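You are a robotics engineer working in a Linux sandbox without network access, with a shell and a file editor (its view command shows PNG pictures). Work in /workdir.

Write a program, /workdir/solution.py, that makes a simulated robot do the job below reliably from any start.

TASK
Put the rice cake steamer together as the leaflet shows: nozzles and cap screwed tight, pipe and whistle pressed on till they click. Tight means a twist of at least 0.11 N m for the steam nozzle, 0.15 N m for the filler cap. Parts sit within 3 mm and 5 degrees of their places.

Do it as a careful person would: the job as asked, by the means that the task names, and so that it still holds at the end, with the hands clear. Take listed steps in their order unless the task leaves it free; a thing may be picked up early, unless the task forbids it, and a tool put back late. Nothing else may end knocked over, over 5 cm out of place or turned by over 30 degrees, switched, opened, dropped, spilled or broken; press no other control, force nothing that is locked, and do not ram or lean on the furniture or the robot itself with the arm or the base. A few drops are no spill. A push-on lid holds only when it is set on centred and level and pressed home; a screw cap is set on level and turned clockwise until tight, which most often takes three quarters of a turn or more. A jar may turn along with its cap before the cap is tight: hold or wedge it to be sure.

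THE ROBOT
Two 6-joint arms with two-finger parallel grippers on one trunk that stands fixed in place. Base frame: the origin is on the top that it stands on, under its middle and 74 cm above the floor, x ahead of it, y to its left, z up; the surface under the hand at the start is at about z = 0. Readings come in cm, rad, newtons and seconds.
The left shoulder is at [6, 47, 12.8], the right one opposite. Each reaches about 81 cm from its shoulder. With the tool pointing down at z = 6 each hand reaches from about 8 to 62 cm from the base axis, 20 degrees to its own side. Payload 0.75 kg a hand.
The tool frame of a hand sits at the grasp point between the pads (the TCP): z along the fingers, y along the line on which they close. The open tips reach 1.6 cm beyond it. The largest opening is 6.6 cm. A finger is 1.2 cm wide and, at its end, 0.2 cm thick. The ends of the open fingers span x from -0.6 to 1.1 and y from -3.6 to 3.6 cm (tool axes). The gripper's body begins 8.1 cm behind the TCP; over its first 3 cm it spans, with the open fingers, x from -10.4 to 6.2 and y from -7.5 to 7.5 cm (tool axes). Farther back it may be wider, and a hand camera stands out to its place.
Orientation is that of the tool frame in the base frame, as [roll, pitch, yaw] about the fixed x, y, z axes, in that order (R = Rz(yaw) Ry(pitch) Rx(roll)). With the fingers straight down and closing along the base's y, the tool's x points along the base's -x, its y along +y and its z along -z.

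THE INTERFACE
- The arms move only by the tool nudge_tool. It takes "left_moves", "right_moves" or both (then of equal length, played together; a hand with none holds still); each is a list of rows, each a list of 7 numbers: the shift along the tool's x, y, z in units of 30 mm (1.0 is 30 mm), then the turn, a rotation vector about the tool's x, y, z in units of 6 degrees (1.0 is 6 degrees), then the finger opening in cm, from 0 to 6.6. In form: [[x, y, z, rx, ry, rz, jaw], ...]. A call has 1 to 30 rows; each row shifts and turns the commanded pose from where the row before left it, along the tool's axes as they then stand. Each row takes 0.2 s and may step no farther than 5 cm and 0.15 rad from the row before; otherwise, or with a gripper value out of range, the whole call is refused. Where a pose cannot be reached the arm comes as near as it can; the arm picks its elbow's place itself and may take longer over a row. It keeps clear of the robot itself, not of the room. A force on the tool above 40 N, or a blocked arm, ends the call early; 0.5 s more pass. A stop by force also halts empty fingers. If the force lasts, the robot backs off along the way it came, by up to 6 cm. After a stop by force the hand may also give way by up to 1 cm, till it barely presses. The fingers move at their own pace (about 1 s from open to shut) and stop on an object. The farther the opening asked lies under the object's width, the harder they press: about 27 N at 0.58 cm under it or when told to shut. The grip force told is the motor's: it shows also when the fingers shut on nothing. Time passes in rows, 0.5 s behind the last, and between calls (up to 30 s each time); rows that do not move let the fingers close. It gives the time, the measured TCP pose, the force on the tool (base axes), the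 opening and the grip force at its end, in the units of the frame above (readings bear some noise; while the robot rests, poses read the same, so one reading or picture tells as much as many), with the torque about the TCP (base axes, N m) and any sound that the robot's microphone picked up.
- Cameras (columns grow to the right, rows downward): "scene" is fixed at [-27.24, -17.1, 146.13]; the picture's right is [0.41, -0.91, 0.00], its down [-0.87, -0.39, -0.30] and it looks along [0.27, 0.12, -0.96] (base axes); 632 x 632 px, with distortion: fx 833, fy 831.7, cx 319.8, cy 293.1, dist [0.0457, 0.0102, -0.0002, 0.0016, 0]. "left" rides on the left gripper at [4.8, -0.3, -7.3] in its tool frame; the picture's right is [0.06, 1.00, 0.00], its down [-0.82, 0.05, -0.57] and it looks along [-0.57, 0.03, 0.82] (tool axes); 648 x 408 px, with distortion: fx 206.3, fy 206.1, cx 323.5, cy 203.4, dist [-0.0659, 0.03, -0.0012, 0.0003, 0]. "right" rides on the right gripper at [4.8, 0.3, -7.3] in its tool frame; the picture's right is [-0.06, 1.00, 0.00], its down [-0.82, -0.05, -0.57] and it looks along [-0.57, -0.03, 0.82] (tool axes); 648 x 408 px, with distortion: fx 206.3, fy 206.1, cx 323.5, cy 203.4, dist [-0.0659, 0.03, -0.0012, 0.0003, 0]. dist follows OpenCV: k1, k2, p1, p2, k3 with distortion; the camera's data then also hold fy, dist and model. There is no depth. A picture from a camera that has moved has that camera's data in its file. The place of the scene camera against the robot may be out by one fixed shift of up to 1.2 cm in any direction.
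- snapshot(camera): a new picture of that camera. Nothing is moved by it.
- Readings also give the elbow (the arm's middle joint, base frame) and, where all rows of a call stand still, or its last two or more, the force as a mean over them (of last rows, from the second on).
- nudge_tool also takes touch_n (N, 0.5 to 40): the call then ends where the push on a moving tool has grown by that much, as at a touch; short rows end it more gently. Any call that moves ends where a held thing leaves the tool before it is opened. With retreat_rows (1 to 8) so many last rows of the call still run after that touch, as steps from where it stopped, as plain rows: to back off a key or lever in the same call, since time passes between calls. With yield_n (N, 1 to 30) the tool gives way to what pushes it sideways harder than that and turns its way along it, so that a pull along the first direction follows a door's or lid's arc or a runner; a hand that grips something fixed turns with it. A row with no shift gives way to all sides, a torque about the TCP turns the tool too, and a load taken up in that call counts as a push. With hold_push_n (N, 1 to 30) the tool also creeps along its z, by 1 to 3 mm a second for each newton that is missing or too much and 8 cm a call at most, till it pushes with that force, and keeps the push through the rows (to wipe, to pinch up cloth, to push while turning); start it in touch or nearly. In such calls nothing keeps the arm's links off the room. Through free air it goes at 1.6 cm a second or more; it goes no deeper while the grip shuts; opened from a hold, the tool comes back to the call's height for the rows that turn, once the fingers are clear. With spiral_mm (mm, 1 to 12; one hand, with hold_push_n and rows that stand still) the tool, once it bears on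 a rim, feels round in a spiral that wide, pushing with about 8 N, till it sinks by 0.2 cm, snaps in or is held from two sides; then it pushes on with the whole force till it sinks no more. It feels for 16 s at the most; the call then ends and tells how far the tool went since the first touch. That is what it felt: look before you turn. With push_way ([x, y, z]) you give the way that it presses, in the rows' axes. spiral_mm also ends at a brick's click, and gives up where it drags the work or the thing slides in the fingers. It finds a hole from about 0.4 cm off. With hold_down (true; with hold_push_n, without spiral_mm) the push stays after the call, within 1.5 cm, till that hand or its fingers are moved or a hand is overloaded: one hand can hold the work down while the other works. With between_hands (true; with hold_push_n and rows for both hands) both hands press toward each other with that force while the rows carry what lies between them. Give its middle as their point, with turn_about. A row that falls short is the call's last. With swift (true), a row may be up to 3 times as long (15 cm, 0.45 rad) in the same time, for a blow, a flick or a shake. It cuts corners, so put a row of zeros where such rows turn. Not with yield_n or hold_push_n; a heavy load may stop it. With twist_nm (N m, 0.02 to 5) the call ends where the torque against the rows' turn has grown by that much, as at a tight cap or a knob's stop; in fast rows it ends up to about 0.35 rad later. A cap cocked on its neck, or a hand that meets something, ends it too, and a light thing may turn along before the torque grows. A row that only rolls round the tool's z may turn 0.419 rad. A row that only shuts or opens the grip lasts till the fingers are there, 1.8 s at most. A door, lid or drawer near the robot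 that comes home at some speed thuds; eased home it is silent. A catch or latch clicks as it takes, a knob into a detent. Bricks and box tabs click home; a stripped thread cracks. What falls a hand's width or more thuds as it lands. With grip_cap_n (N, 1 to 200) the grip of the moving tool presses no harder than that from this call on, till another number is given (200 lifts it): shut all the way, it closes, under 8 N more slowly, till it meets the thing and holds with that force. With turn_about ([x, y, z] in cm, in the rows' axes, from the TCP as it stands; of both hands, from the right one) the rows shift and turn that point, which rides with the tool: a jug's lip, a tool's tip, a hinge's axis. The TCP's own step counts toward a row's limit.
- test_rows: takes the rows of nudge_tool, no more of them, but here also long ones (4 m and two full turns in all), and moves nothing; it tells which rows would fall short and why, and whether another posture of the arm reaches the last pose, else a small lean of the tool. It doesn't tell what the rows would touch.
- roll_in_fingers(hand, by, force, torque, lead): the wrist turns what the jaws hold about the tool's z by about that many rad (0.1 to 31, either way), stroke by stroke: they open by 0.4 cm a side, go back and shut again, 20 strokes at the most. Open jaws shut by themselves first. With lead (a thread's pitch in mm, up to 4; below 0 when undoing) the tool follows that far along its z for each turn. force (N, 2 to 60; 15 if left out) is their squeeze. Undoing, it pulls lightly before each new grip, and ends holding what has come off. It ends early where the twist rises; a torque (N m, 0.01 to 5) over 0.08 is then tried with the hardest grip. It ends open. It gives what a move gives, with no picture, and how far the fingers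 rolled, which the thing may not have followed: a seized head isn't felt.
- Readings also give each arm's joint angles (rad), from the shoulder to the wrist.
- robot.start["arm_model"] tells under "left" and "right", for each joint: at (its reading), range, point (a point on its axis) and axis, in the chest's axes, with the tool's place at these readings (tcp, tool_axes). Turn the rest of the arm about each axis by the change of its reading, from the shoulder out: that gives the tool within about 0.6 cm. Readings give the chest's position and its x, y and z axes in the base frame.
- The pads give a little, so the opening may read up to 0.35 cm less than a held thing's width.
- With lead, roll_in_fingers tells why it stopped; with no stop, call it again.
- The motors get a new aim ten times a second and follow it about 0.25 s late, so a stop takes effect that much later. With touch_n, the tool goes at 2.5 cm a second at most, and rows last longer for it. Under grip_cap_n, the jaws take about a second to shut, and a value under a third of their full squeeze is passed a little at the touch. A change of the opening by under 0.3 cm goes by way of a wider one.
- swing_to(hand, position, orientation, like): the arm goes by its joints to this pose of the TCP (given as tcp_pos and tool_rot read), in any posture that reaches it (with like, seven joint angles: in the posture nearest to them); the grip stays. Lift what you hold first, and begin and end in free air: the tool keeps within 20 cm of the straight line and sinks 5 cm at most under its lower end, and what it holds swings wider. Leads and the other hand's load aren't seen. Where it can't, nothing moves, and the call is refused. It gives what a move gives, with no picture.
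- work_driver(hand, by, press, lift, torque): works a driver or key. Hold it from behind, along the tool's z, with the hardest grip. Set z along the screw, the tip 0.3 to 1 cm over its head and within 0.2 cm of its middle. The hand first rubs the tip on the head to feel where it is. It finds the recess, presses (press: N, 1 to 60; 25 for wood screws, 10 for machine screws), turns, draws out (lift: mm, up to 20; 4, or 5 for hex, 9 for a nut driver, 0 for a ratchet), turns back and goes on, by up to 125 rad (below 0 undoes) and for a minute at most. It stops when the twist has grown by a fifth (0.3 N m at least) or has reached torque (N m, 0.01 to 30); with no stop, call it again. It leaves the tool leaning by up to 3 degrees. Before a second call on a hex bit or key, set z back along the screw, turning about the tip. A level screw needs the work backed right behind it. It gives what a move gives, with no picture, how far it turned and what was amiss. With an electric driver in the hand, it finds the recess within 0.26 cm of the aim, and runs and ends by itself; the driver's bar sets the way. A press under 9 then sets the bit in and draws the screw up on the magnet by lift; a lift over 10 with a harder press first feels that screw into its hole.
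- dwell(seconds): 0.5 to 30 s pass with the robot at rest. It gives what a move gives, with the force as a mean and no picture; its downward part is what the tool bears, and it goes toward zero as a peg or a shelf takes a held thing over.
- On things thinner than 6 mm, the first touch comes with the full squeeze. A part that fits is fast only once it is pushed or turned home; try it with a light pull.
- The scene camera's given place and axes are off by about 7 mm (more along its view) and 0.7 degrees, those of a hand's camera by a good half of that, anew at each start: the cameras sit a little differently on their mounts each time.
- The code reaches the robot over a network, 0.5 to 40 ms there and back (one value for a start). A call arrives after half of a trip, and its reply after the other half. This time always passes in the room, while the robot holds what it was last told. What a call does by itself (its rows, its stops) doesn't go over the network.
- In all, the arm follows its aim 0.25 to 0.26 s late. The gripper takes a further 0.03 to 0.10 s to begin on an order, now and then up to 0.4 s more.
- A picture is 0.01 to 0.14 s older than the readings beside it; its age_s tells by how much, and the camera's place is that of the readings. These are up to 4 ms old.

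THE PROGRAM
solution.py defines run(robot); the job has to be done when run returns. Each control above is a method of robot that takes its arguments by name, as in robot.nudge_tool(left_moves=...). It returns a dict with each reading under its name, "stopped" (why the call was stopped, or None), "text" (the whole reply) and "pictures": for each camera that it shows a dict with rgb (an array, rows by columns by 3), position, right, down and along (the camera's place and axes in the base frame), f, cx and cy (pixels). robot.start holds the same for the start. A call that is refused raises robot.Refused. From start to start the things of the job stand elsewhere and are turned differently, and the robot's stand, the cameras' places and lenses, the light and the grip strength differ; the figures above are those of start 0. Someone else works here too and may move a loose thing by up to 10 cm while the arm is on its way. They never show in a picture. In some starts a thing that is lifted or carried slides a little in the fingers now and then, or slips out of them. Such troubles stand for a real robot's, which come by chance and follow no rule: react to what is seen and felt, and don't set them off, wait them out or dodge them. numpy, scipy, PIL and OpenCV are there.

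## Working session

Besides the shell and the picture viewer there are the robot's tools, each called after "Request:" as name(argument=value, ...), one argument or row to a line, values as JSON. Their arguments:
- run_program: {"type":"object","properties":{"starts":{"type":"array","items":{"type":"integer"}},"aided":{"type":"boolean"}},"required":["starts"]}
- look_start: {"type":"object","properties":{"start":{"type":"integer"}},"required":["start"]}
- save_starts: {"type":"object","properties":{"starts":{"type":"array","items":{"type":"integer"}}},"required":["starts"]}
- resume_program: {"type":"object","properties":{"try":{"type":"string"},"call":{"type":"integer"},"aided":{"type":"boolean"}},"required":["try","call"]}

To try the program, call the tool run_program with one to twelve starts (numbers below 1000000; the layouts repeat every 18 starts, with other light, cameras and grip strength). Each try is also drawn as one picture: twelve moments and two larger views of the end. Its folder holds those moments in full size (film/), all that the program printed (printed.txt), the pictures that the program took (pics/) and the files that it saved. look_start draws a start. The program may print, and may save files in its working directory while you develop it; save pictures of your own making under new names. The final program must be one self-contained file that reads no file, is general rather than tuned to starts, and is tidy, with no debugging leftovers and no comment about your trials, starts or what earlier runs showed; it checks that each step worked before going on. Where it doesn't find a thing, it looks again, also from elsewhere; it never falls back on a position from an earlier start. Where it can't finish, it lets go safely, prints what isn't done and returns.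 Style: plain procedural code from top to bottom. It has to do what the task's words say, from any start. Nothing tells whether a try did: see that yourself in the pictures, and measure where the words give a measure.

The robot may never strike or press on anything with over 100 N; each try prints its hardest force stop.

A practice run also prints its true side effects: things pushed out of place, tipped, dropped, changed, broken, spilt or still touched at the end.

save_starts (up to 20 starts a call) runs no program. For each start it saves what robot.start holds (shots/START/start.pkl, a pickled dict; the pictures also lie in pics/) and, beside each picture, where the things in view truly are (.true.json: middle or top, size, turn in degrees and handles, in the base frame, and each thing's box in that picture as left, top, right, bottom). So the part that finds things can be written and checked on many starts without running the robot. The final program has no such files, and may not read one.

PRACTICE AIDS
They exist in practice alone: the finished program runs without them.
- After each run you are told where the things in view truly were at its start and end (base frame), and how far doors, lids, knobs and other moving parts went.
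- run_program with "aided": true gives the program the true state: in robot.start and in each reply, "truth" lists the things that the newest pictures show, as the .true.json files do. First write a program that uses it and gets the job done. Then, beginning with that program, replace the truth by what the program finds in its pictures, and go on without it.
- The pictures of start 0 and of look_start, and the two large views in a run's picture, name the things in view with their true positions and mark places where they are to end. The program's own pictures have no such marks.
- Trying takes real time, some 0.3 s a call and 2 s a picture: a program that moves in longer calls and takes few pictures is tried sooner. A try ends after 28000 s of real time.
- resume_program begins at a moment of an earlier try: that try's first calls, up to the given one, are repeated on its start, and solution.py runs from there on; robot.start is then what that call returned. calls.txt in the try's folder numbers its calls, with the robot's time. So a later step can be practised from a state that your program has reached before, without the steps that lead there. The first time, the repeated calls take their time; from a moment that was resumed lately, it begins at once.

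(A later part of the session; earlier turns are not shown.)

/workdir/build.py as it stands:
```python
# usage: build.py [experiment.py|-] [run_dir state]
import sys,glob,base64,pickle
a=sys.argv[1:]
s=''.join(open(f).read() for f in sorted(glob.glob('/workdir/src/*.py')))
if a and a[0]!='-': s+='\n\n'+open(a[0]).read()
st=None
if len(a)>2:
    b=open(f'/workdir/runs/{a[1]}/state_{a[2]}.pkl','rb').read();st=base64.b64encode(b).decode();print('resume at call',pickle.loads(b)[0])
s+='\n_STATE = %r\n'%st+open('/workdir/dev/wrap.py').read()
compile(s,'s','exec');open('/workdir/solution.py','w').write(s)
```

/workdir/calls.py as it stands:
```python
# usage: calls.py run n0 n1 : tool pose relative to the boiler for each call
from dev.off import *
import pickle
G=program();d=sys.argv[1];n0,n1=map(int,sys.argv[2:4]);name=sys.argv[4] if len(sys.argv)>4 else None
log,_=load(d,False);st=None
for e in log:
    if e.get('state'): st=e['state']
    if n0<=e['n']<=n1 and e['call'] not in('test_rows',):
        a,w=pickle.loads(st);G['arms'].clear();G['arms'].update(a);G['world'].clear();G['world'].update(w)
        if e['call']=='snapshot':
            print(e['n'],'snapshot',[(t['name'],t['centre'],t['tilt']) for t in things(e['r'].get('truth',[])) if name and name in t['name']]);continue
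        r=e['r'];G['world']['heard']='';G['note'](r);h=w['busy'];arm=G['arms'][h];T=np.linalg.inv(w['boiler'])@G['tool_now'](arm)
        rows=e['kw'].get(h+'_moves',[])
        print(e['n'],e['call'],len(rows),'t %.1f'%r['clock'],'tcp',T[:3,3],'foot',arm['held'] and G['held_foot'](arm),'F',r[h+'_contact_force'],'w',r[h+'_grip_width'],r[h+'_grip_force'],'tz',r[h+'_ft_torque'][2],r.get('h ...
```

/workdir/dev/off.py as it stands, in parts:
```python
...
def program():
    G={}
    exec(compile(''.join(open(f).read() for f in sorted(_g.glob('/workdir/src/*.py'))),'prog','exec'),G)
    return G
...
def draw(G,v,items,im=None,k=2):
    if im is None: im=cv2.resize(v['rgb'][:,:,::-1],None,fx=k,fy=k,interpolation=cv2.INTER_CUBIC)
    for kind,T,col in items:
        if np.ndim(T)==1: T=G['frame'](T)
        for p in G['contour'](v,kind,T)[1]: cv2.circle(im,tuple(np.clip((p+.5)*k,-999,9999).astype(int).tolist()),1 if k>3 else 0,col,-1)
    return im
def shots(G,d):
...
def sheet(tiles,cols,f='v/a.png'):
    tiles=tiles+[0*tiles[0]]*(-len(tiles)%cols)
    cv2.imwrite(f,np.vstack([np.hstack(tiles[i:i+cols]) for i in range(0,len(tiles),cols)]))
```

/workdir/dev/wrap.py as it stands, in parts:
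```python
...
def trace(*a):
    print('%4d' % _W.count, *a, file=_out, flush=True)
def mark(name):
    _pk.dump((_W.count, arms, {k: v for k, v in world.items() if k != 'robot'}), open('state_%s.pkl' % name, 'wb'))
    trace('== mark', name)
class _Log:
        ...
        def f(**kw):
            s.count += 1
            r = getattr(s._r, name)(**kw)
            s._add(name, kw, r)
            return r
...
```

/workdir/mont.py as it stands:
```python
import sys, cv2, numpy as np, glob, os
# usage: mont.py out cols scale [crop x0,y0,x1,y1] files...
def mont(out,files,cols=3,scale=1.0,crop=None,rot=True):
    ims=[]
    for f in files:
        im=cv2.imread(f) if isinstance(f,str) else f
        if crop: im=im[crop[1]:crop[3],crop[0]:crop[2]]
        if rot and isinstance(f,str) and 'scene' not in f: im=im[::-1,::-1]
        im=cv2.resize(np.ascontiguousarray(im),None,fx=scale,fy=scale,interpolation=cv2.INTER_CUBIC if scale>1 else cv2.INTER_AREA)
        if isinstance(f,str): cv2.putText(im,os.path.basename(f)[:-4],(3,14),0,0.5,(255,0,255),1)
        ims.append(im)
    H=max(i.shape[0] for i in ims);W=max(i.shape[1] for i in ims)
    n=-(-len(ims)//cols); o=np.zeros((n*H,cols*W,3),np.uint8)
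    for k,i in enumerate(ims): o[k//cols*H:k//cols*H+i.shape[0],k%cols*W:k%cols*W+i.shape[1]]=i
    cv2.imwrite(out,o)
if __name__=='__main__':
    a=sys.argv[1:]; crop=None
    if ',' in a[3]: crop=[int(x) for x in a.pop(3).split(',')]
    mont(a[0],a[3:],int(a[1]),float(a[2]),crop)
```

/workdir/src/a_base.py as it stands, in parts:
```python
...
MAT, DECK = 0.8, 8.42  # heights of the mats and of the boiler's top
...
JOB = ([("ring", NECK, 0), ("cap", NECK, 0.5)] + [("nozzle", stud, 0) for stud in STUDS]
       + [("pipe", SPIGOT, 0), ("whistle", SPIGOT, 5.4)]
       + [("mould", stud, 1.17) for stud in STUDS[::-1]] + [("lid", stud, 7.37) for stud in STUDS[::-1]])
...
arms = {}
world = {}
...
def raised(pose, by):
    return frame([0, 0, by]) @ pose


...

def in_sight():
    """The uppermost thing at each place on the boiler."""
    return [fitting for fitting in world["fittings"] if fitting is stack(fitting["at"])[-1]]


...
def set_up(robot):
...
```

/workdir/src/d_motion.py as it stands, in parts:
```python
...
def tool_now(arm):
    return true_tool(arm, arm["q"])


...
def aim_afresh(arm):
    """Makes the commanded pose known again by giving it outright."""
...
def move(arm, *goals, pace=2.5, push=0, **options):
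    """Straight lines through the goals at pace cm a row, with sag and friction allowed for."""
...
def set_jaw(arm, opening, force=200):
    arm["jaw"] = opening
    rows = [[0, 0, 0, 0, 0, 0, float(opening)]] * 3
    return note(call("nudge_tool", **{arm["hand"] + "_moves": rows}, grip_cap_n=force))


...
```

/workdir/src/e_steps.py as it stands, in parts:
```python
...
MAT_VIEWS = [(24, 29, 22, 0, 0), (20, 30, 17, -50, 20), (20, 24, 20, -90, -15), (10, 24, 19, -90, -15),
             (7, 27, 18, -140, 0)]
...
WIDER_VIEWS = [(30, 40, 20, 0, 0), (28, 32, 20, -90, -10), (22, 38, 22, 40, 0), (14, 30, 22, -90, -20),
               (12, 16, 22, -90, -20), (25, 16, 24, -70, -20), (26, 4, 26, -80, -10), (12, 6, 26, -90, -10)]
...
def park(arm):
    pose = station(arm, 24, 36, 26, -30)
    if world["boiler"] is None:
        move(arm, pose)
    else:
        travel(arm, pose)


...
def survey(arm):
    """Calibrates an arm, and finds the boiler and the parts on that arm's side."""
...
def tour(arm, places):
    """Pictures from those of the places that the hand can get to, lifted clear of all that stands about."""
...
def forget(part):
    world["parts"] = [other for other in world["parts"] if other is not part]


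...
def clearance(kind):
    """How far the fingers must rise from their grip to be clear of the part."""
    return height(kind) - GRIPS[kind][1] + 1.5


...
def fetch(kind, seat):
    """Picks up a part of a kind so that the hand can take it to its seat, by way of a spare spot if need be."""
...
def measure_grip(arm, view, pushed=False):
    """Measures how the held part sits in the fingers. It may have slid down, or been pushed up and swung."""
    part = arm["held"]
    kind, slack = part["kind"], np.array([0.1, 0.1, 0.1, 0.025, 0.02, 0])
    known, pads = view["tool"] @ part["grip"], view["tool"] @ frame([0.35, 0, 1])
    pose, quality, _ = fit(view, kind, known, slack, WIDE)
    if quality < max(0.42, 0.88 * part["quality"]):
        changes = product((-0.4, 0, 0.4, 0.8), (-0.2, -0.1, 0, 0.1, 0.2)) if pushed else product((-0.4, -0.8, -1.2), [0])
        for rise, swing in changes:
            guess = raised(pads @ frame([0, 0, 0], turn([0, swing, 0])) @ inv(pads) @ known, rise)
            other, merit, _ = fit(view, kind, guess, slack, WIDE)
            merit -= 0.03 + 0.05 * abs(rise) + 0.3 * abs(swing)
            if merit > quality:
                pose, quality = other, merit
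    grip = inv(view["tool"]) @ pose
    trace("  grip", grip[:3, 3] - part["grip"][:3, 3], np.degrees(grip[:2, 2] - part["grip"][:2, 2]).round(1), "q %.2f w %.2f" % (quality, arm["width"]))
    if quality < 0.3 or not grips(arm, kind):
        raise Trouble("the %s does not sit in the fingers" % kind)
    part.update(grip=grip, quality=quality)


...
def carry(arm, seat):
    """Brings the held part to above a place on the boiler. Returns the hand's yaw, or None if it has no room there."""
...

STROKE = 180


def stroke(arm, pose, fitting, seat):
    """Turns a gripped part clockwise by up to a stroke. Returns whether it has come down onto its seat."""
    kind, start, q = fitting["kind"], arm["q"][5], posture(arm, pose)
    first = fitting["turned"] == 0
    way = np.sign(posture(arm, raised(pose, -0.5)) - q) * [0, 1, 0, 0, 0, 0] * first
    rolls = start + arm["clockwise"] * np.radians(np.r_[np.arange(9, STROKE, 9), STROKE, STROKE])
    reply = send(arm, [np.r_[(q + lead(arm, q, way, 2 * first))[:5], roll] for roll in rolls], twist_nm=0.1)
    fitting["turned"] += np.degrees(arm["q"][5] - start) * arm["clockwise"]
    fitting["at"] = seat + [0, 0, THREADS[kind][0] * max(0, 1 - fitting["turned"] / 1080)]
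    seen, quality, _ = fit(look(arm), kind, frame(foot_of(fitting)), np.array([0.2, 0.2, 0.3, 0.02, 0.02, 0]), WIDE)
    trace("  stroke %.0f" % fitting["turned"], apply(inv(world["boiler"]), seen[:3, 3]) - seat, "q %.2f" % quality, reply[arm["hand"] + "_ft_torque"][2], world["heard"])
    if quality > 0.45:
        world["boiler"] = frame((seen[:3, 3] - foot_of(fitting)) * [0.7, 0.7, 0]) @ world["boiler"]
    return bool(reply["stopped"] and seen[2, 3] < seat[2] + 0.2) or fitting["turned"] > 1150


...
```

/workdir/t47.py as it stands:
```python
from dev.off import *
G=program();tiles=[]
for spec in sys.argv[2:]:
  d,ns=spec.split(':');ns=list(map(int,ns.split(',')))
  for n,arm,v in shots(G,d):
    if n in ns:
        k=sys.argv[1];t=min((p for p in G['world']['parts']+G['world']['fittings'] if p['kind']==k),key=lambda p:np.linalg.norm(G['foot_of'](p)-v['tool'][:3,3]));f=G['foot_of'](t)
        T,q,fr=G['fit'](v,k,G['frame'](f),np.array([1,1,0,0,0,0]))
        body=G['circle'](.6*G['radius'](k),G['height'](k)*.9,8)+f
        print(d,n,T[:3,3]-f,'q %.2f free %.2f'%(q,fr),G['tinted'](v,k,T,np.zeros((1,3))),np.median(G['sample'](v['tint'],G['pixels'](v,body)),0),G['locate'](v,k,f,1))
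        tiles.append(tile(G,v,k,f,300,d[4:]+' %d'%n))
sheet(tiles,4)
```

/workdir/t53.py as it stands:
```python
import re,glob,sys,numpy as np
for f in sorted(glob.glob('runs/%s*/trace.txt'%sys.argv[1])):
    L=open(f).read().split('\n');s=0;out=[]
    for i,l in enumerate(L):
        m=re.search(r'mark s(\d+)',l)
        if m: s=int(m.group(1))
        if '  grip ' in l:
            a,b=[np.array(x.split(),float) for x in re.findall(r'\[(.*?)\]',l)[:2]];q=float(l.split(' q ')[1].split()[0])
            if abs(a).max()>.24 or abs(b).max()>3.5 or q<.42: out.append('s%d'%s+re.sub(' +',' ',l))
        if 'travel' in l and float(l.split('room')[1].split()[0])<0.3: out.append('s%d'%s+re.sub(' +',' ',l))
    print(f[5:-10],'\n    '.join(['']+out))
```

```bash
cd /workdir && sed -n '/stroke 1134/,/mark s2/p' runs/033_start37/trace.txt | cut -c1-200 | tail -12; grep -n -B12 -A12 "did not go home" runs/033_start37/trace.txt | cut -c1-200
```

```text
 517   STOPPED stopped in row 2 (left hand): the torque grew by the amount asked; the commanded pose is n
 519   stroke 1146 [0.01 0.   0.25] q 0.56 -0.34 
 523   STOPPED stopped in row 2 (left hand): the torque grew by the amount asked; the commanded pose is n
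 525   stroke 1147 [0.01 0.06 0.27] q 0.56 -0.39 
 529   STOPPED stopped in row 2 (left hand): the torque grew by the amount asked; the commanded pose is n
 531   stroke 1148 [-0.    0.03  0.27] q 0.56 -0.3 
 536   STOPPED stopped in row 2 (left hand): the torque grew by the amount asked; the commanded pose is n
 538   stroke 1150 [-0.02  0.01  0.27] q 0.55 -0.27 
 542   STOPPED stopped in row 2 (left hand): the torque grew by the amount asked; the commanded pose is n
 544   stroke 1151 [0.02 0.01 0.27] q 0.57 -0.34 
 548   nip 0 0.42 
 550 == mark s2
278- 956   push 1 [-0.    0.07 -0.01] snap
279- 958 == mark s8
280- 959 pick mould [26.5 36.2  0.8] left yaw -30 lean 15
281- 962   seen (array([0.  , 0.01]), array([0.76, 1.  , 0.84]))
282- 964   seen (array([-0.02, -0.03]), array([0.75, 1.  , 0.87]))
283- 968   grip [0.54 0.13 1.25] [-2.4 -0.8] q 0.39 w 4.01
284- 971   grip [ 0.01 -0.01  0.02] [-0.2  0.1] q 0.47 w 4.01
285- 971   boiler ['*-0.00+0.02j', '0.06-0.01j']
286- 975   grip [ 0.06 -0.    0.02] [-0.5  0.1] q 0.44 w 4.00
287- 976   push 1 [-0.1  -0.13  0.45] 
288- 977   grip [ 0.25 -0.04 -0.06] [-2.1  0.3] q 0.45 w 4.00
289- 977   lowered [-0.19  0.11  0.43] to -0.15 tilt 0.03 
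290: 977 TROUBLE the mould did not go home
291- 982   grip [-0.03  0.    0.02] [ 0.1 -0. ] q 0.50 w 4.00
292- 982   boiler ['*-0.02-0.00j', '0.04+0.01j']
293- 986   grip [-0.01  0.01  0.4 ] [ 2.2 -0.3] q 0.67 w 4.00
294- 990   grip [-0.01  0.   -0.  ] [ 0.1 -0. ] q 0.73 w 4.00
295- 991   push 1 [-0.24 -0.08  0.02] 
296- 992   grip [ 0.06  0.03 -0.04] [-0.5 -0.3] q 0.71 w 4.00
297- 992   lowered [-0.23 -0.    0.04] to -0.15 tilt 0.01 
298- 995   sits (array([-0.09,  0.02]), array([0.78, 1.  , 0.8 ]))
299- 995 == mark s9
300- 996 pick mould [19.1 35.8  0.8] left yaw -42 lean 0
301- 998   seen (array([-0.  ,  0.03]), array([0.81, 1.  , 0.78]))
302-1000   seen (array([ 0.04, -0.01]), array([0.79, 1.  , 0.8 ]))
```

```bash
cd /workdir && python3 calls.py 033_start37 165 184 cap; python3 calls.py 033_start37 962 992 mould | cut -c1-400; python3 t47.py cap 033_start37:169,175,183,191
```

```text
165 nudge_tool 3 t 318.9 tcp [ 3.99  6.72 11.18] foot None F [2.0, -3.1, 2.6] w 4.92 0.1 tz -0.01  
166 nudge_tool 3 t 320.7 tcp [ 3.9   6.67 11.2 ] foot None F [2.1, -2.9, 2.5] w 3.7 16.3 tz 0.0  
167 nudge_tool 30 t 327.2 tcp [ 3.82  6.73 11.13] foot None F [0.1, 0.2, 0.2] w 3.7 16.0 tz 0.06  
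168 nudge_tool 11 t 329.9 tcp [ 3.84  6.77 11.11] foot None F [-0.1, -0.4, 0.3] w 3.7 16.3 tz 0.1  
169 snapshot [('filler cap', [23.2, 8.2, 9.9], 0)]
170 nudge_tool 3 t 331.3 tcp [ 3.96  6.75 11.12] foot None F [-0.9, 1.5, -0.7] w 4.9 0.0 tz 0.0  
171 nudge_tool 27 t 337.3 tcp [ 3.97  6.54 10.96] foot None F [0.4, -3.5, -0.4] w 4.9 0.0 tz -0.02  
172 nudge_tool 3 t 338.8 tcp [ 4.    6.56 10.96] foot None F [0.9, -1.9, 1.3] w 3.72 16.7 tz 0.0  
173 nudge_tool 30 t 339.8 tcp [ 3.99  6.56 10.96] foot None F [-1.1, 3.2, -0.2] w 3.72 15.9 tz -0.15  stopped in row 3 (left hand): the torque grew by the amount asked; the
174 swing_to 0 t 340.6 tcp [ 3.98  6.57 10.96] foot None F [-0.6, 2.5, -0.7] w 3.72 16.4 tz 0.02  
175 snapshot [('filler cap', [23.2, 8.2, 9.9], 0)]
176 nudge_tool 3 t 341.9 tcp [ 3.96  6.65 10.98] foot None F [-1.4, 4.3, -2.8] w 4.9 0.2 tz 0.03  
177 nudge_tool 3 t 343.1 tcp [ 4.01  6.69 10.99] foot None F [2.5, -4.4, 0.4] w 4.9 0.0 tz 0.01  
178 nudge_tool 3 t 344.2 tcp [ 3.97  6.86 10.86] foot None F [1.4, -4.0, -0.2] w 4.9 0.0 tz 0.04  
179 nudge_tool 3 t 345.4 tcp [ 3.95  6.8  10.97] foot None F [0.4, 0.5, -2.2] w 4.9 0.2 tz -0.02  
180 nudge_tool 3 t 347.3 tcp [ 3.86  6.81 11.  ] foot None F [-0.8, 2.3, -1.5] w 3.65 16.1 tz 0.04  
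181 nudge_tool 30 t 348.2 tcp [ 3.79  6.86 10.99] foot None F [-1.0, 3.7, -0.1] w 3.66 15.0 tz -0.21  stopped in row 3 (left hand): the torque grew by the amount asked; the
182 swing_to 0 t 349.0 tcp [ 3.78  6.85 10.99] foot None F [0.1, -0.8, 0.3] w 3.64 17.0 tz -0.03  
183 snapshot [('filler cap', [23.2, 8.2, 9.9], 0)]
184 nudge_tool 3 t 350.4 tcp [ 3.85  6.7  11.01] foot None F [-0.3, 0.2, -1.0] w 4.94 0.1 tz 0.01  
962 snapshot [('bamboo mould', [26.9, 36.5, 4.3], 0), ('mould lid', [27.3, 28.5, 2.4], 0), ('bamboo mould', [19.5, 36.1, 4.3], 0), ('mould lid', [19.9, 28.1, 2.4], 0), ('bamboo mould', [12.1, 35.6, 4.3], 0), ('mould lid', [12.6, 27.7, 2.4], 0), ('bamboo mould', [5.6, 33.2, 4.3], 0), ('mould lid', [5.2, 27.2, 2.4], 0)]
963 nudge_tool 6 t 1518.1 tcp [ 4.78 34.91 11.17] foot None F [0.9, 0.4, -1.3] w 5.32 0.1 tz 0.01  
964 snapshot [('bamboo mould', [26.9, 36.5, 4.3], 0), ('mould lid', [27.3, 28.5, 2.4], 0), ('bamboo mould', [19.5, 36.1, 4.3], 0), ('mould lid', [19.9, 28.1, 2.4], 0), ('bamboo mould', [12.1, 35.6, 4.3], 0), ('mould lid', [12.6, 27.7, 2.4], 0), ('bamboo mould', [5.6, 33.2, 4.3], 0), ('mould lid', [5.2, 27.2, 2.4], 0)]
965 nudge_tool 6 t 1519.9 tcp [ 4.78 34.89  7.11] foot None F [2.7, 0.0, 0.3] w 5.32 0.0 tz -0.01  
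966 nudge_tool 3 t 1521.8 tcp [ 4.79 34.93  7.11] foot None F [2.2, -0.1, 0.7] w 3.98 16.1 tz -0.05  
967 nudge_tool 6 t 1524.1 tcp [ 4.74 34.97 10.09] foot None F [1.0, 0.1, -2.8] w 4.01 13.2 tz 0.01  
968 snapshot [('bamboo mould', [26.8, 36.6, 5.5], 1), ('mould lid', [27.3, 28.5, 2.4], 0), ('bamboo mould', [19.5, 36.1, 4.3], 0), ('mould lid', [19.9, 28.1, 2.4], 0), ('bamboo mould', [12.1, 35.6, 4.3], 0), ('mould lid', [12.6, 27.7, 2.4], 0), ('bamboo mould', [5.6, 33.2, 4.3], 0), ('mould lid', [5.2, 27.2, 2.4], 0)]
970 nudge_tool 26 t 1530.3 tcp [ -3.3  -10.2   22.08] foot [ -3.4  -10.59  15.78] F [-0.5, 4.5, -3.9] w 4.01 13.2 tz -0.01  
971 snapshot [('bamboo mould', [14.6, -7.8, 17.5], 2), ('mould lid', [27.3, 28.5, 2.4], 0), ('bamboo mould', [19.5, 36.1, 4.3], 0), ('mould lid', [19.9, 28.1, 2.4], 0), ('bamboo mould', [12.1, 35.6, 4.3], 0), ('mould lid', [12.6, 27.7, 2.4], 0), ('bamboo mould', [5.6, 33.2, 4.3], 0), ('mould lid', [5.2, 27.2, 2.4], 0)]
972 nudge_tool 3 t 1531.5 tcp [-3.42 -9.71 20.41] foot [-3.42 -9.9  12.75] F [1.8, -5.8, 0.9] w 4.01 13.2 tz -0.02  
973 nudge_tool 4 t 1532.9 tcp [-3.44 -9.66 18.98] foot [-3.42 -9.86 11.32] F [1.8, -8.2, 2.1] w 4.0 12.9 tz 0.02  
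974 nudge_tool 3 t 1534.0 tcp [-3.42 -9.62 19.09] foot [-3.4  -9.83 11.43] F [1.3, -6.8, 2.0] w 4.0 12.9 tz -0.05  
975 snapshot [('bamboo mould', [14.5, -7.2, 14.5], 2), ('mould lid', [27.3, 28.5, 2.4], 0), ('bamboo mould', [19.5, 36.1, 4.3], 0), ('mould lid', [19.9, 28.1, 2.4], 0), ('bamboo mould', [12.1, 35.6, 4.3], 0), ('mould lid', [12.6, 27.7, 2.4], 0), ('bamboo mould', [5.6, 33.2, 4.3], 0), ('mould lid', [5.2, 27.2, 2.4], 0)]
976 nudge_tool 9 t 1536.4 tcp [-3.54 -9.7  17.75] foot [ -3.5  -10.08  10.08] F [2.7, -12.7, 5.3] w 4.0 13.1 tz 0.01  
977 snapshot [('bamboo mould', [14.4, -7.2, 13.1], 0), ('mould lid', [27.3, 28.5, 2.4], 0), ('bamboo mould', [19.5, 36.1, 4.3], 0), ('mould lid', [19.9, 28.1, 2.4], 0), ('bamboo mould', [12.1, 35.6, 4.3], 0), ('mould lid', [12.6, 27.7, 2.4], 0), ('bamboo mould', [5.6, 33.2, 4.3], 0), ('mould lid', [5.2, 27.2, 2.4], 0)]
978 nudge_tool 3 t 1537.6 tcp [-3.54 -9.69 17.75] foot [ -3.51 -10.02  10.04] F [2.7, -11.4, 4.4] w 4.0 12.9 tz 0.03  
979 nudge_tool 8 t 1539.7 tcp [-3.63 -9.65 23.11] foot [ -3.61 -10.02  15.4 ] F [-0.5, 8.8, -5.4] w 4.0 13.6 tz -0.03  
981 nudge_tool 3 t 1541.2 tcp [ -3.4  -10.04  21.74] foot [ -3.29 -10.56  14.04] F [1.7, -8.9, 3.5] w 4.0 12.6 tz -0.02  
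982 snapshot [('bamboo mould', [14.5, -7.6, 17.1], 2), ('mould lid', [27.3, 28.5, 2.4], 0), ('bamboo mould', [19.5, 36.1, 4.3], 0), ('mould lid', [19.9, 28.1, 2.4], 0), ('bamboo mould', [12.1, 35.6, 4.3], 0), ('mould lid', [12.6, 27.7, 2.4], 0), ('bamboo mould', [5.6, 33.2, 4.3], 0), ('mould lid', [5.2, 27.2, 2.4], 0)]
983 nudge_tool 3 t 1542.4 tcp [-3.52 -9.66 20.57] foot [-3.51 -9.92 12.85] F [-0.4, -1.3, -1.7] w 4.0 13.0 tz 0.03  
984 nudge_tool 4 t 1543.8 tcp [-3.49 -9.68 19.19] foot [-3.47 -9.97 11.47] F [-0.5, -1.6, -0.5] w 4.0 12.8 tz 0.04  
985 nudge_tool 3 t 1544.9 tcp [-3.51 -9.57 19.16] foot [-3.49 -9.82 11.44] F [1.1, -3.6, 1.0] w 4.0 13.4 tz 0.03  
986 snapshot [('bamboo mould', [14.5, -7.1, 14.6], 2), ('mould lid', [27.3, 28.5, 2.4], 0), ('bamboo mould', [19.5, 36.1, 4.3], 0), ('mould lid', [19.9, 28.1, 2.4], 0), ('bamboo mould', [12.1, 35.6, 4.3], 0), ('mould lid', [12.6, 27.7, 2.4], 0), ('bamboo mould', [5.6, 33.2, 4.3], 0), ('mould lid', [5.2, 27.2, 2.4], 0)]
987 nudge_tool 3 t 1546.1 tcp [-3.42 -9.73 19.86] foot [-3.45 -9.74 12.12] F [-0.7, 7.4, -4.5] w 4.0 13.2 tz 0.01  
988 nudge_tool 3 t 1547.3 tcp [-3.48 -9.81 19.66] foot [-3.53 -9.81 11.93] F [-0.7, 3.4, -2.8] w 4.0 13.1 tz 0.03  
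989 nudge_tool 3 t 1548.4 tcp [-3.32 -9.76 19.43] foot [-3.36 -9.76 11.7 ] F [-0.7, 2.0, -2.6] w 4.0 12.8 tz -0.01  
990 snapshot [('bamboo mould', [14.6, -7.2, 14.8], 0), ('mould lid', [27.3, 28.5, 2.4], 0), ('bamboo mould', [19.5, 36.1, 4.3], 0), ('mould lid', [19.9, 28.1, 2.4], 0), ('bamboo mould', [12.1, 35.6, 4.3], 0), ('mould lid', [12.6, 27.7, 2.4], 0), ('bamboo mould', [5.6, 33.2, 4.3], 0), ('mould lid', [5.2, 27.2, 2.4], 0)]
991 nudge_tool 9 t 1550.8 tcp [-3.61 -9.83 17.73] foot [-3.66 -9.97  9.61] F [0.3, -2.0, 8.2] w 4.0 13.2 tz -0.02  
992 snapshot [('bamboo mould', [14.3, -7.2, 13.1], 1), ('mould lid', [27.3, 28.5, 2.4], 0), ('bamboo mould', [19.5, 36.1, 4.3], 0), ('mould lid', [19.9, 28.1, 2.4], 0), ('bamboo mould', [12.1, 35.6, 4.3], 0), ('mould lid', [12.6, 27.7, 2.4], 0), ('bamboo mould', [5.6, 33.2, 4.3], 0), ('mould lid', [5.2, 27.2, 2.4], 0)]
033_start37 169 [-0.03  0.03  0.  ] q 0.62 free 0.63 [0.73] [ 0.01  0.45 15.79] (array([22.5 ,  7.79,  8.92]), np.float64(0.6231806423592111), np.float64(0.6288659793814433), np.float64(0.728525427442951))
033_start37 175 [0.07 0.07 0.  ] q 0.57 free 0.62 [0.74] [ 0.03  0.32 18.97] (array([22.58,  7.84,  8.92]), np.float64(0.5734073963911847), np.float64(0.6185567010309279), np.float64(0.739825950832512))
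033_start37 183 [ 0.03 -0.08  0.  ] q 0.45 free 0.61 [0.76] [ 0.05  0.33 18.48] None
033_start37 191 [ 0.04 -0.04  0.  ] q 0.43 free 0.60 [0.8] [ 0.02  0.28 20.19] None
```

View /workdir/v/a.png

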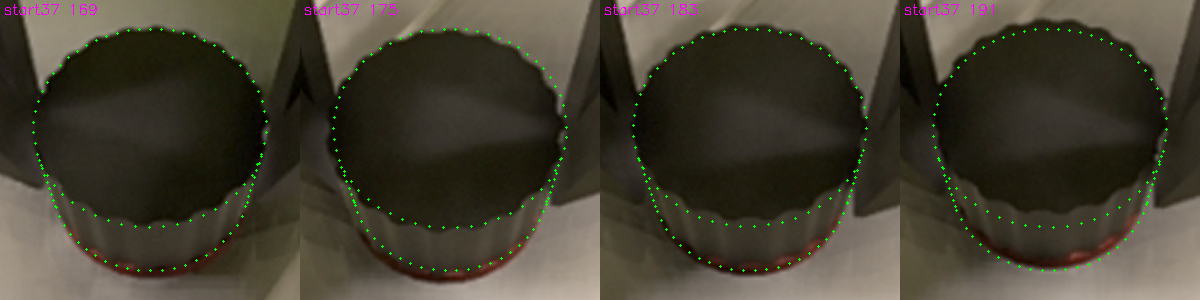

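```bash
cd /workdir && cat > t60.py <<'EOF'
# usage: t60.py run n,n,n : whole pictures with the fittings drawn
from dev.off import *
G=program();tiles=[]
d=sys.argv[1];ns=list(map(int,sys.argv[2].split(',')))
for n,arm,v in shots(G,d):
    if n in ns:
        im=draw(G,v,[(f['kind'],G['foot_of'](f),(0,255,0)) for f in G['in_sight']()+G['world']['parts'] if f is not arm['held']],k=1)
        im=np.ascontiguousarray(im[::-1,::-1]);cv2.putText(im,str(n),(3,14),0,.5,(255,0,255),1);tiles.append(im)
        print(n,v['tool'][:3,3],[(f['kind'],G['locate'](v,f['kind'],G['foot_of'](f),1)) for f in G['in_sight']() if len(sys.argv)>3])
sheet(tiles,2)
EOF
python3 t60.py 033_start30 675,678,681,684 x | cut -c1-900
```

```text
675 [ 14.99 -12.1   20.74] [('cap', None), ('nozzle', None), ('nozzle', None), ('nozzle', None), ('nozzle', (array([ 15.18, -12.6 ,   8.42]), np.float64(0.5101665246559686), np.float64(0.7887323943661971), np.float64(0.9551678336376956))), ('whistle', (array([22.69, -9.35, 13.82]), np.float64(0.60926652200994), np.float64(1.0), np.float64(0.9567693156196944)))]
678 [ 14.8  -12.22  20.46] [('cap', None), ('nozzle', None), ('nozzle', None), ('nozzle', None), ('nozzle', (array([ 15.19, -12.58,   8.42]), np.float64(0.5105264986080933), np.float64(0.8380281690140845), np.float64(0.8782690558824083))), ('whistle', (array([22.7 , -9.31, 13.82]), np.float64(0.6746322048552963), np.float64(1.0), np.float64(0.9907228488562488)))]
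681 [ 15.41 -12.26  20.37] [('cap', None), ('nozzle', None), ('nozzle', None), ('nozzle', None), ('nozzle', (array([ 15.21, -12.6 ,   8.42]), np.float64(0.5532696238797019), np.float64(0.8098591549295775), np.float64(0.973787360564628))), ('whistle', None)]
684 [16.9   3.79 21.68] [('cap', (array([22.64,  3.89,  8.92]), np.float64(0.5314657914963177), np.float64(1.0), np.float64(0.9999836633320464))), ('nozzle', None), ('nozzle', None), ('nozzle', None), ('nozzle', (array([ 15.17, -12.6 ,   8.42]), np.float64(0.6400077398224711), np.float64(1.0), np.float64(0.9723009223313736))), ('whistle', (array([22.64, -9.43, 13.82]), np.float64(0.6326046047299282), np.float64(0.9396551724137931), np.float64(0.9892602362835742)))]
```

View /workdir/v/a.png

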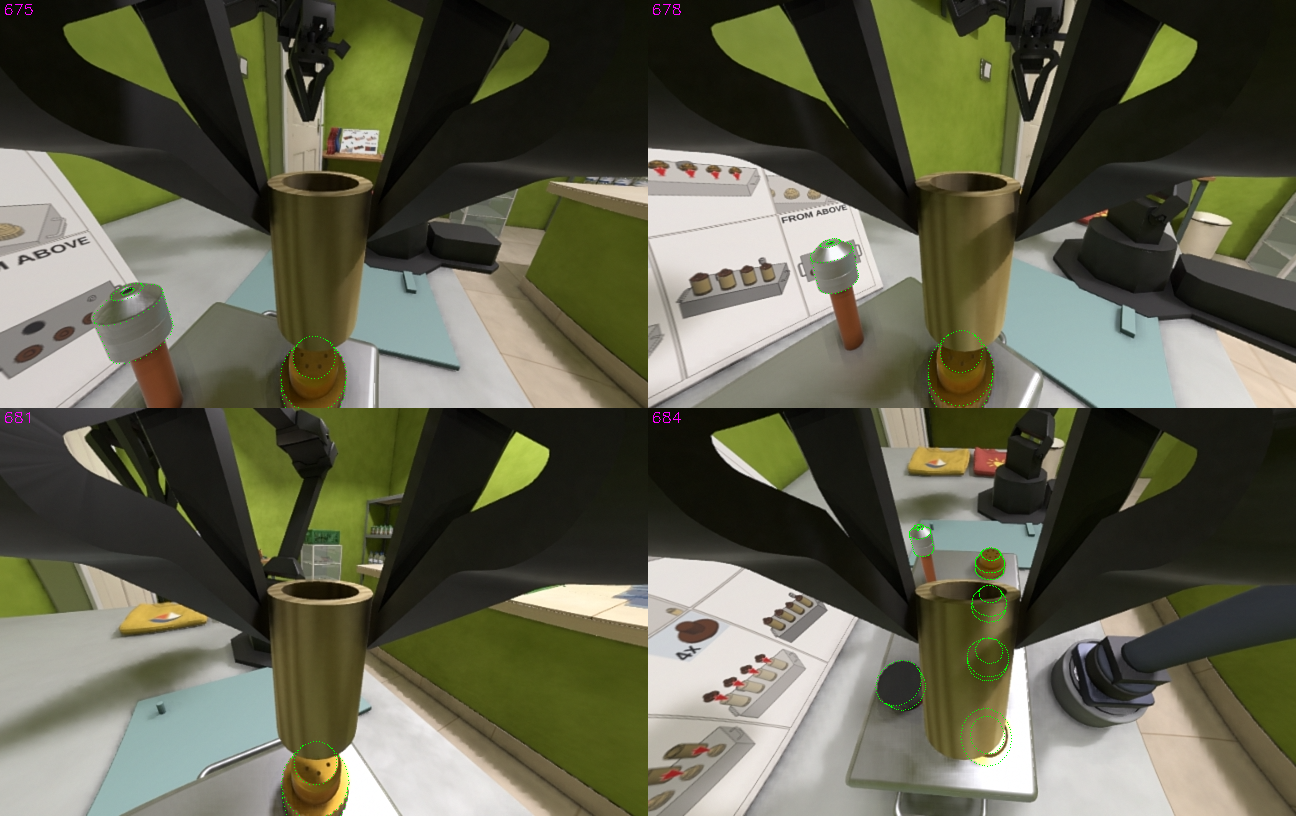

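```bash
cd /workdir && grep -l "left the tool" runs/0*/trace.txt; python3 calls.py 033_start24 680 687 | cut -c1-260; python3 calls.py 033_start28 357 364 | cut -c1-260; python3 t53.py 033 | head -40; ls runs/033_start24 runs/033_start24/film | head -40
```

```text
runs/012_start3/trace.txt
runs/023_start0/trace.txt
runs/028_start10/trace.txt
runs/028_start4/trace.txt
runs/033_start24/trace.txt
runs/033_start28/trace.txt
680 nudge_tool 3 t 1222.0 tcp [14.27 30.51  7.1 ] foot None F [0.8, -0.7, -0.4] w 5.25 0.1 tz -0.02  
681 nudge_tool 3 t 1223.9 tcp [14.28 30.51  7.11] foot None F [0.7, -0.9, -0.5] w 3.98 12.8 tz -0.02  
682 nudge_tool 5 t 1225.4 tcp [14.17 30.62  9.99] foot None F [-0.9, 1.3, -3.2] w 3.98 12.6 tz -0.02  
683 snapshot []
685 nudge_tool 24 t 1228.0 tcp [12.57 26.16 18.09] foot [12.93 26.04 11.78] F [3.6, -4.7, 1.4] w 1.59 0.1 tz -0.01  stopped in row 8 (left hand): the held thing left the tool; the comman
686 swing_to 0 t 1228.7 tcp [12.64 26.27 18.08] foot [12.99 26.14 11.77] F [-1.7, 1.6, -0.5] w 0.02 13.2 tz 0.01  
687 nudge_tool 3 t 1229.8 tcp [12.65 26.26 18.09] foot [13.   26.13 11.78] F [-0.3, 1.3, -1.2] w 0.02 13.0 tz -0.01  
357 nudge_tool 3 t 712.1 tcp [ -4.32 -24.04   2.64] foot None F [-0.7, -1.2, -0.3] w 5.13 0.1 tz -0.08  
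358 nudge_tool 3 t 713.9 tcp [ -4.33 -24.04   2.63] foot None F [-0.1, 1.0, -0.5] w 3.83 18.4 tz -0.02  
359 nudge_tool 6 t 715.6 tcp [ -4.35 -24.09   5.57] foot None F [0.3, -2.8, -2.7] w 3.83 17.8 tz 0.0  
360 snapshot []
362 nudge_tool 16 t 718.3 tcp [ -2.77 -11.94  13.45] foot [ -2.95 -12.29  11.62] F [0.8, 8.6, 0.6] w 0.36 0.1 tz 0.0  stopped in row 11 (right hand): the held thing left the tool; the comm
363 swing_to 0 t 719.0 tcp [ -2.79 -11.95  13.62] foot [ -2.98 -12.29  11.79] F [-1.9, -7.7, -3.5] w 0.01 21.5 tz 0.01  
364 nudge_tool 3 t 720.1 tcp [ -2.78 -11.94  13.67] foot [ -2.97 -12.29  11.84] F [-1.7, -7.3, -1.7] w 0.01 21.4 tz 0.01  
033_start24 
033_start26 
    s3 285 grip [ 0.2 -0.01 -0.79] [0.3 0.3] q 0.62 w 3.83
    s13 692 grip [ 0.01 -0.01 0.01] [0.4 0.4] q 0.40 w 1.65
    s13 694 grip [-0.01 -0.02 -0.01] [-0.3 -0.1] q 0.39 w 1.64
033_start27 
    s8 620 grip [ 0.01 -0.07 -0.31] [-0.2 0.9] q 0.74 w 4.04
    s11 692 grip [ 0.12 -0.05 -0.27] [-0.6 0.7] q 0.72 w 4.04
033_start28 
    s1 104 grip [0.23 0.01 0.4 ] [-1.8 -0.1] q 0.61 w 3.62
    s10 666 grip [-0.09 0.26 -0. ] [ 0.4 -0.5] q 0.68 w 4.02
033_start29 
    s11 721 grip [ 0.04 -0.03 -0.25] [-0.2 0.4] q 0.66 w 3.94
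033_start30 
033_start32 
    s15 755 grip [0.03 0. 0.04] [ 0.2 -0.1] q 0.36 w 1.65
033_start33 
033_start34 
033_start35 
033_start36 
033_start37 
    s8 968 grip [0.54 0.13 1.25] [-2.4 -0.8] q 0.39 w 4.01
    s8 977 grip [ 0.25 -0.04 -0.06] [-2.1 0.3] q 0.45 w 4.00
    s8 986 grip [-0.01 0.01 0.4 ] [ 2.2 -0.3] q 0.67 w 4.00
runs/033_start24:
calls.txt
film
film.png
log.pkl
pics
printed.txt
solution.py
state_s0.pkl
state_s1.pkl
state_s10.pkl
state_s11.pkl
state_s2.pkl
state_s3.pkl
state_s4.pkl
state_s5.pkl
state_s6.pkl
state_s7.pkl
state_s8.pkl
state_s9.pkl
trace.txt

runs/033_start24/film:
00_0s.png
01_65s.png
02_118s.png
03_198s.png
04_317s.png
05_493s.png
06_691s.png
07_956s.png
08_1184s.png
09_1464s.png
10_1717s.png
11_2073s.png
```

View /workdir/start0/pics/000_scene.png

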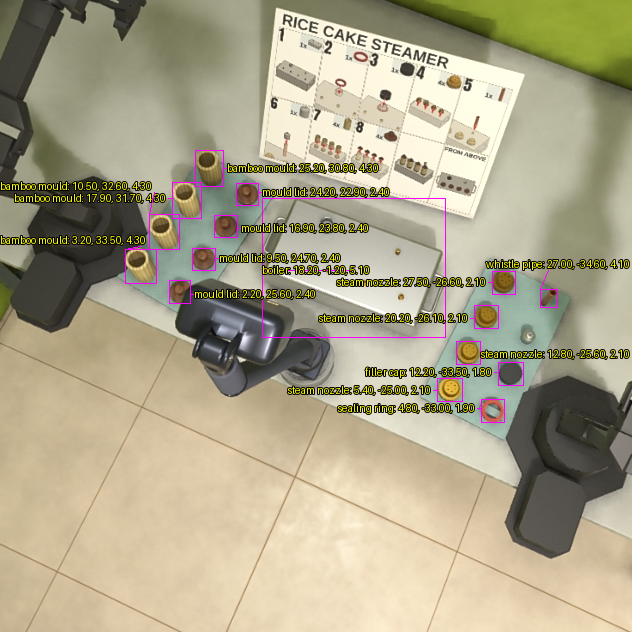

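```bash
cd /workdir
cat > dev/drop.py <<'EOF'
_rng = np.random.default_rng(int(_tm0()) if 0 else None)
_drop = {}
_call0 = call
def call(control, **arguments):
    "dev only: opens the jaws part of the way through a carry"
    if control == "nudge_tool" and _drop.get("rows") is not None:
        for key in ("left_moves", "right_moves"):
            if key in arguments:
                arm, rows = arms[key[:-6]], arguments[key]
                k = _drop["rows"] = min(_drop["rows"], max(len(rows) - 4, 0))
                arm["jaw"] = min(6.6, arm["width"] + 1.5)
                arguments[key] = [r[:6] + [float(arm["jaw"])] if i >= k else r for i, r in enumerate(rows)]
                trace("DROP", arm["held"]["kind"], "row", k, "of", len(rows))
                _drop["rows"] = None
    return _call0(control, **arguments)
EOF
cat > dev/x_drops.py <<'EOF'
exec(compile(_DROP, "drop", "exec"))
def experiment(robot):
    set_up(robot)
    for arm in arms.values():
        aim_afresh(arm); park(arm)
    for hand in ("left", "right"):
        survey(arms[hand])
    mark("a")
    for kind, place, level in [JOB[k] for k in (2, 0, 1, 3, 6, 7, 8, 12, 9, 13)]:
        seat = np.r_[place, DECK + level]
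        try:
            fetch(kind, seat)
            arm = arms[world["busy"]]
            _drop["rows"] = int(_rng.integers(1, 14))
            carry(arm, seat)
        except Trouble as t:
            pass
        _drop["rows"] = None
        arm = arms[world["busy"]]
        if arm["held"]:
            forget(arm["held"]); arm["held"] = None
        try:
            set_jaw(arm, 6)
            move(arm, raised(tool_now(arm), 3))
        except Trouble as t:
            pass
    mark("b")
    for hand in ("left", "right"):
        try:
            list(tour(arms[hand], MAT_VIEWS + WIDER_VIEWS + [(40, 48, 22, 0, 0), (12, 58, 24, 60, 0)]))
        except Trouble as t:
            trace("tour", t)
    park(arms["right"])
    call("snapshot", camera="scene")
    mark("c")
EOF
python3 - <<'EOF'
s=open('/workdir/dev/x_drops.py').read()
d=open('/workdir/dev/drop.py').read().replace("int(_tm0()) if 0 else None","")
open('/workdir/dev/drop.py','w').write(d)
open('/workdir/dev/x_drops.py','w').write(s.replace('exec(compile(_DROP, "drop", "exec"))\n',d))
from dev.ed import *
sub('src/e_steps.py',('return bool(reply["stopped"] and seen[2, 3] < seat[2] + 0.2) or fitting["turned"] > 1150',
 'down = seen[2, 3] < seat[2] + 0.2 or fitting["turned"] > 0.9 * THREAD\n    return bool(reply["stopped"] and down) or fitting["turned"] > 1.06 * THREAD'),
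 ('STROKE = 180\n','STROKE, THREAD = 180, 1080  # degrees that the wrist turns at a time, and that a thread takes\n'),
 ('max(0, 1 - fitting["turned"] / 1080)','max(0, 1 - fitting["turned"] / THREAD)'),
 ('changes = product((-0.4, 0, 0.4, 0.8), (-0.2, -0.1, 0, 0.1, 0.2)) if pushed else product((-0.4, -0.8, -1.2), [0])',
  'slides = -np.arange(0.4, max(clearance(kind) - 1.5, 1.3), 0.4)\n        changes = product((-0.4, 0, 0.4, 0.8), (-0.2, -0.1, 0, 0.1, 0.2)) if pushed else product(slides, [0])'))
EOF
python3 build.py dev/x_drops.py; cat dev/lib.py
```

```text
import numpy as np, cv2, pickle, glob, json, os, sys
from scipy.spatial.transform import Rotation as Rot
np.set_printoptions(precision=2,suppress=True,linewidth=170)
sys.path.insert(0,'/workdir')
from mont import mont
def load(d, rgb=True):
    d='/workdir/runs/'+d if not d.startswith('/') else d
    log=pickle.load(open(d+'/log.pkl','rb'))
    files={c:sorted(glob.glob(f'{d}/pics/*_{c}.png'),key=lambda f:int(os.path.basename(f).split('_')[0])) for c in('left','right','scene')}
    n={c:0 for c in files}; last=None; shots=[]
    for i,e in enumerate(log):
        if 'clock' in e['r']: last=e['r']
        for c,p in e['r']['pictures'].items():
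            p=dict(p); p['file']=files[c][n[c]] if n[c]<len(files[c]) else None; n[c]+=1
            if rgb and p['file']: p['rgb']=cv2.imread(p['file'])[:,:,::-1].copy()
            shots.append(dict(cam=c,pic=p,r=last,i=i,truth=e['r'].get('truth'),note=e['note']))
    return log,shots
def campose(p):
    R=np.array([p['right'],p['down'],p['along']]).T
    u,_,vt=np.linalg.svd(R)
    return np.array(p['position'],float),u@vt
def proj(p,Xc):
    Xc=np.asarray(Xc,float)
    x=Xc[...,0]/Xc[...,2];y=Xc[...,1]/Xc[...,2];k1,k2,p1,p2,k3=p['dist'];r2=x*x+y*y
    g=1+r2*(k1+r2*(k2+r2*k3))
    return np.stack([p['f']*(x*g+2*p1*x*y+p2*(r2+2*x*x))+p['cx'],p['fy']*(y*g+p1*(r2+2*y*y)+2*p2*x*y)+p['cy']],-1)
def K(p): return np.array([[p['f'],0,p['cx']],[0,p['fy'],p['cy']],[0,0,1]])
def rays(p,uv):
    x=cv2.undistortPointsIter(np.asarray(uv,float).reshape(-1,1,2),K(p),np.array(p['dist'],float),None,None,(3,50,1e-9)).reshape(-1,2)
    return np.c_[x,np.ones(len(x))]
def things(t): return t['things'] if isinstance(t,dict) else t
def fk(m,q,full=False):
    R=np.eye(3);t=np.zeros(3);ax=[];pt=[]
    for j in (0,1,3,4,5,6):
        a=np.array(m['axis'][j],float);a/=np.linalg.norm(a);p=np.array(m['point'][j])
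        ax.append(R@a);pt.append(R@p+t+[0,0,12.8])
        Q=Rot.from_rotvec(a*(q[j]-m['at'][j])).as_matrix()
        t=t+R@(p-Q@p);R=R@Q
    u,_,vt=np.linalg.svd(np.array(m['tool_axes']).T)
    o=(R@np.array(m['tcp'])+t+[0,0,12.8],R@u@vt)
    return o+(np.array(ax),np.array(pt)) if full else o
def pose(r,h):
    return np.array(r[h+'_tcp_pos']), Rot.from_euler('xyz',r[h+'_tool_rot']).as_matrix()
J=[0,1,3,4,5,6]
def ik(m,p,R,q):
    q=np.array(q,float)
    for _ in range(20):
        t,Q,ax,pt=fk(m,q,True)
        e=np.r_[p-t,20*Rot.from_matrix(R@Q.T).as_rotvec()]
        if abs(e).max()<1e-4: break
        A=np.c_[np.cross(ax,t-pt),20*ax].T
        q[J]+=np.linalg.solve(A.T@A+1e-3*np.eye(6),A.T@e)
    return qTraceback (most recent call last):
  File "<stdin>", line 6, in <module>
  File "/workdir/dev/ed.py", line 3, in sub
    s=open(f).read()
      ~~~~^^^
FileNotFoundError: [Errno 2] No such file or directory: '/workdir/src/src/e_steps.py'
```

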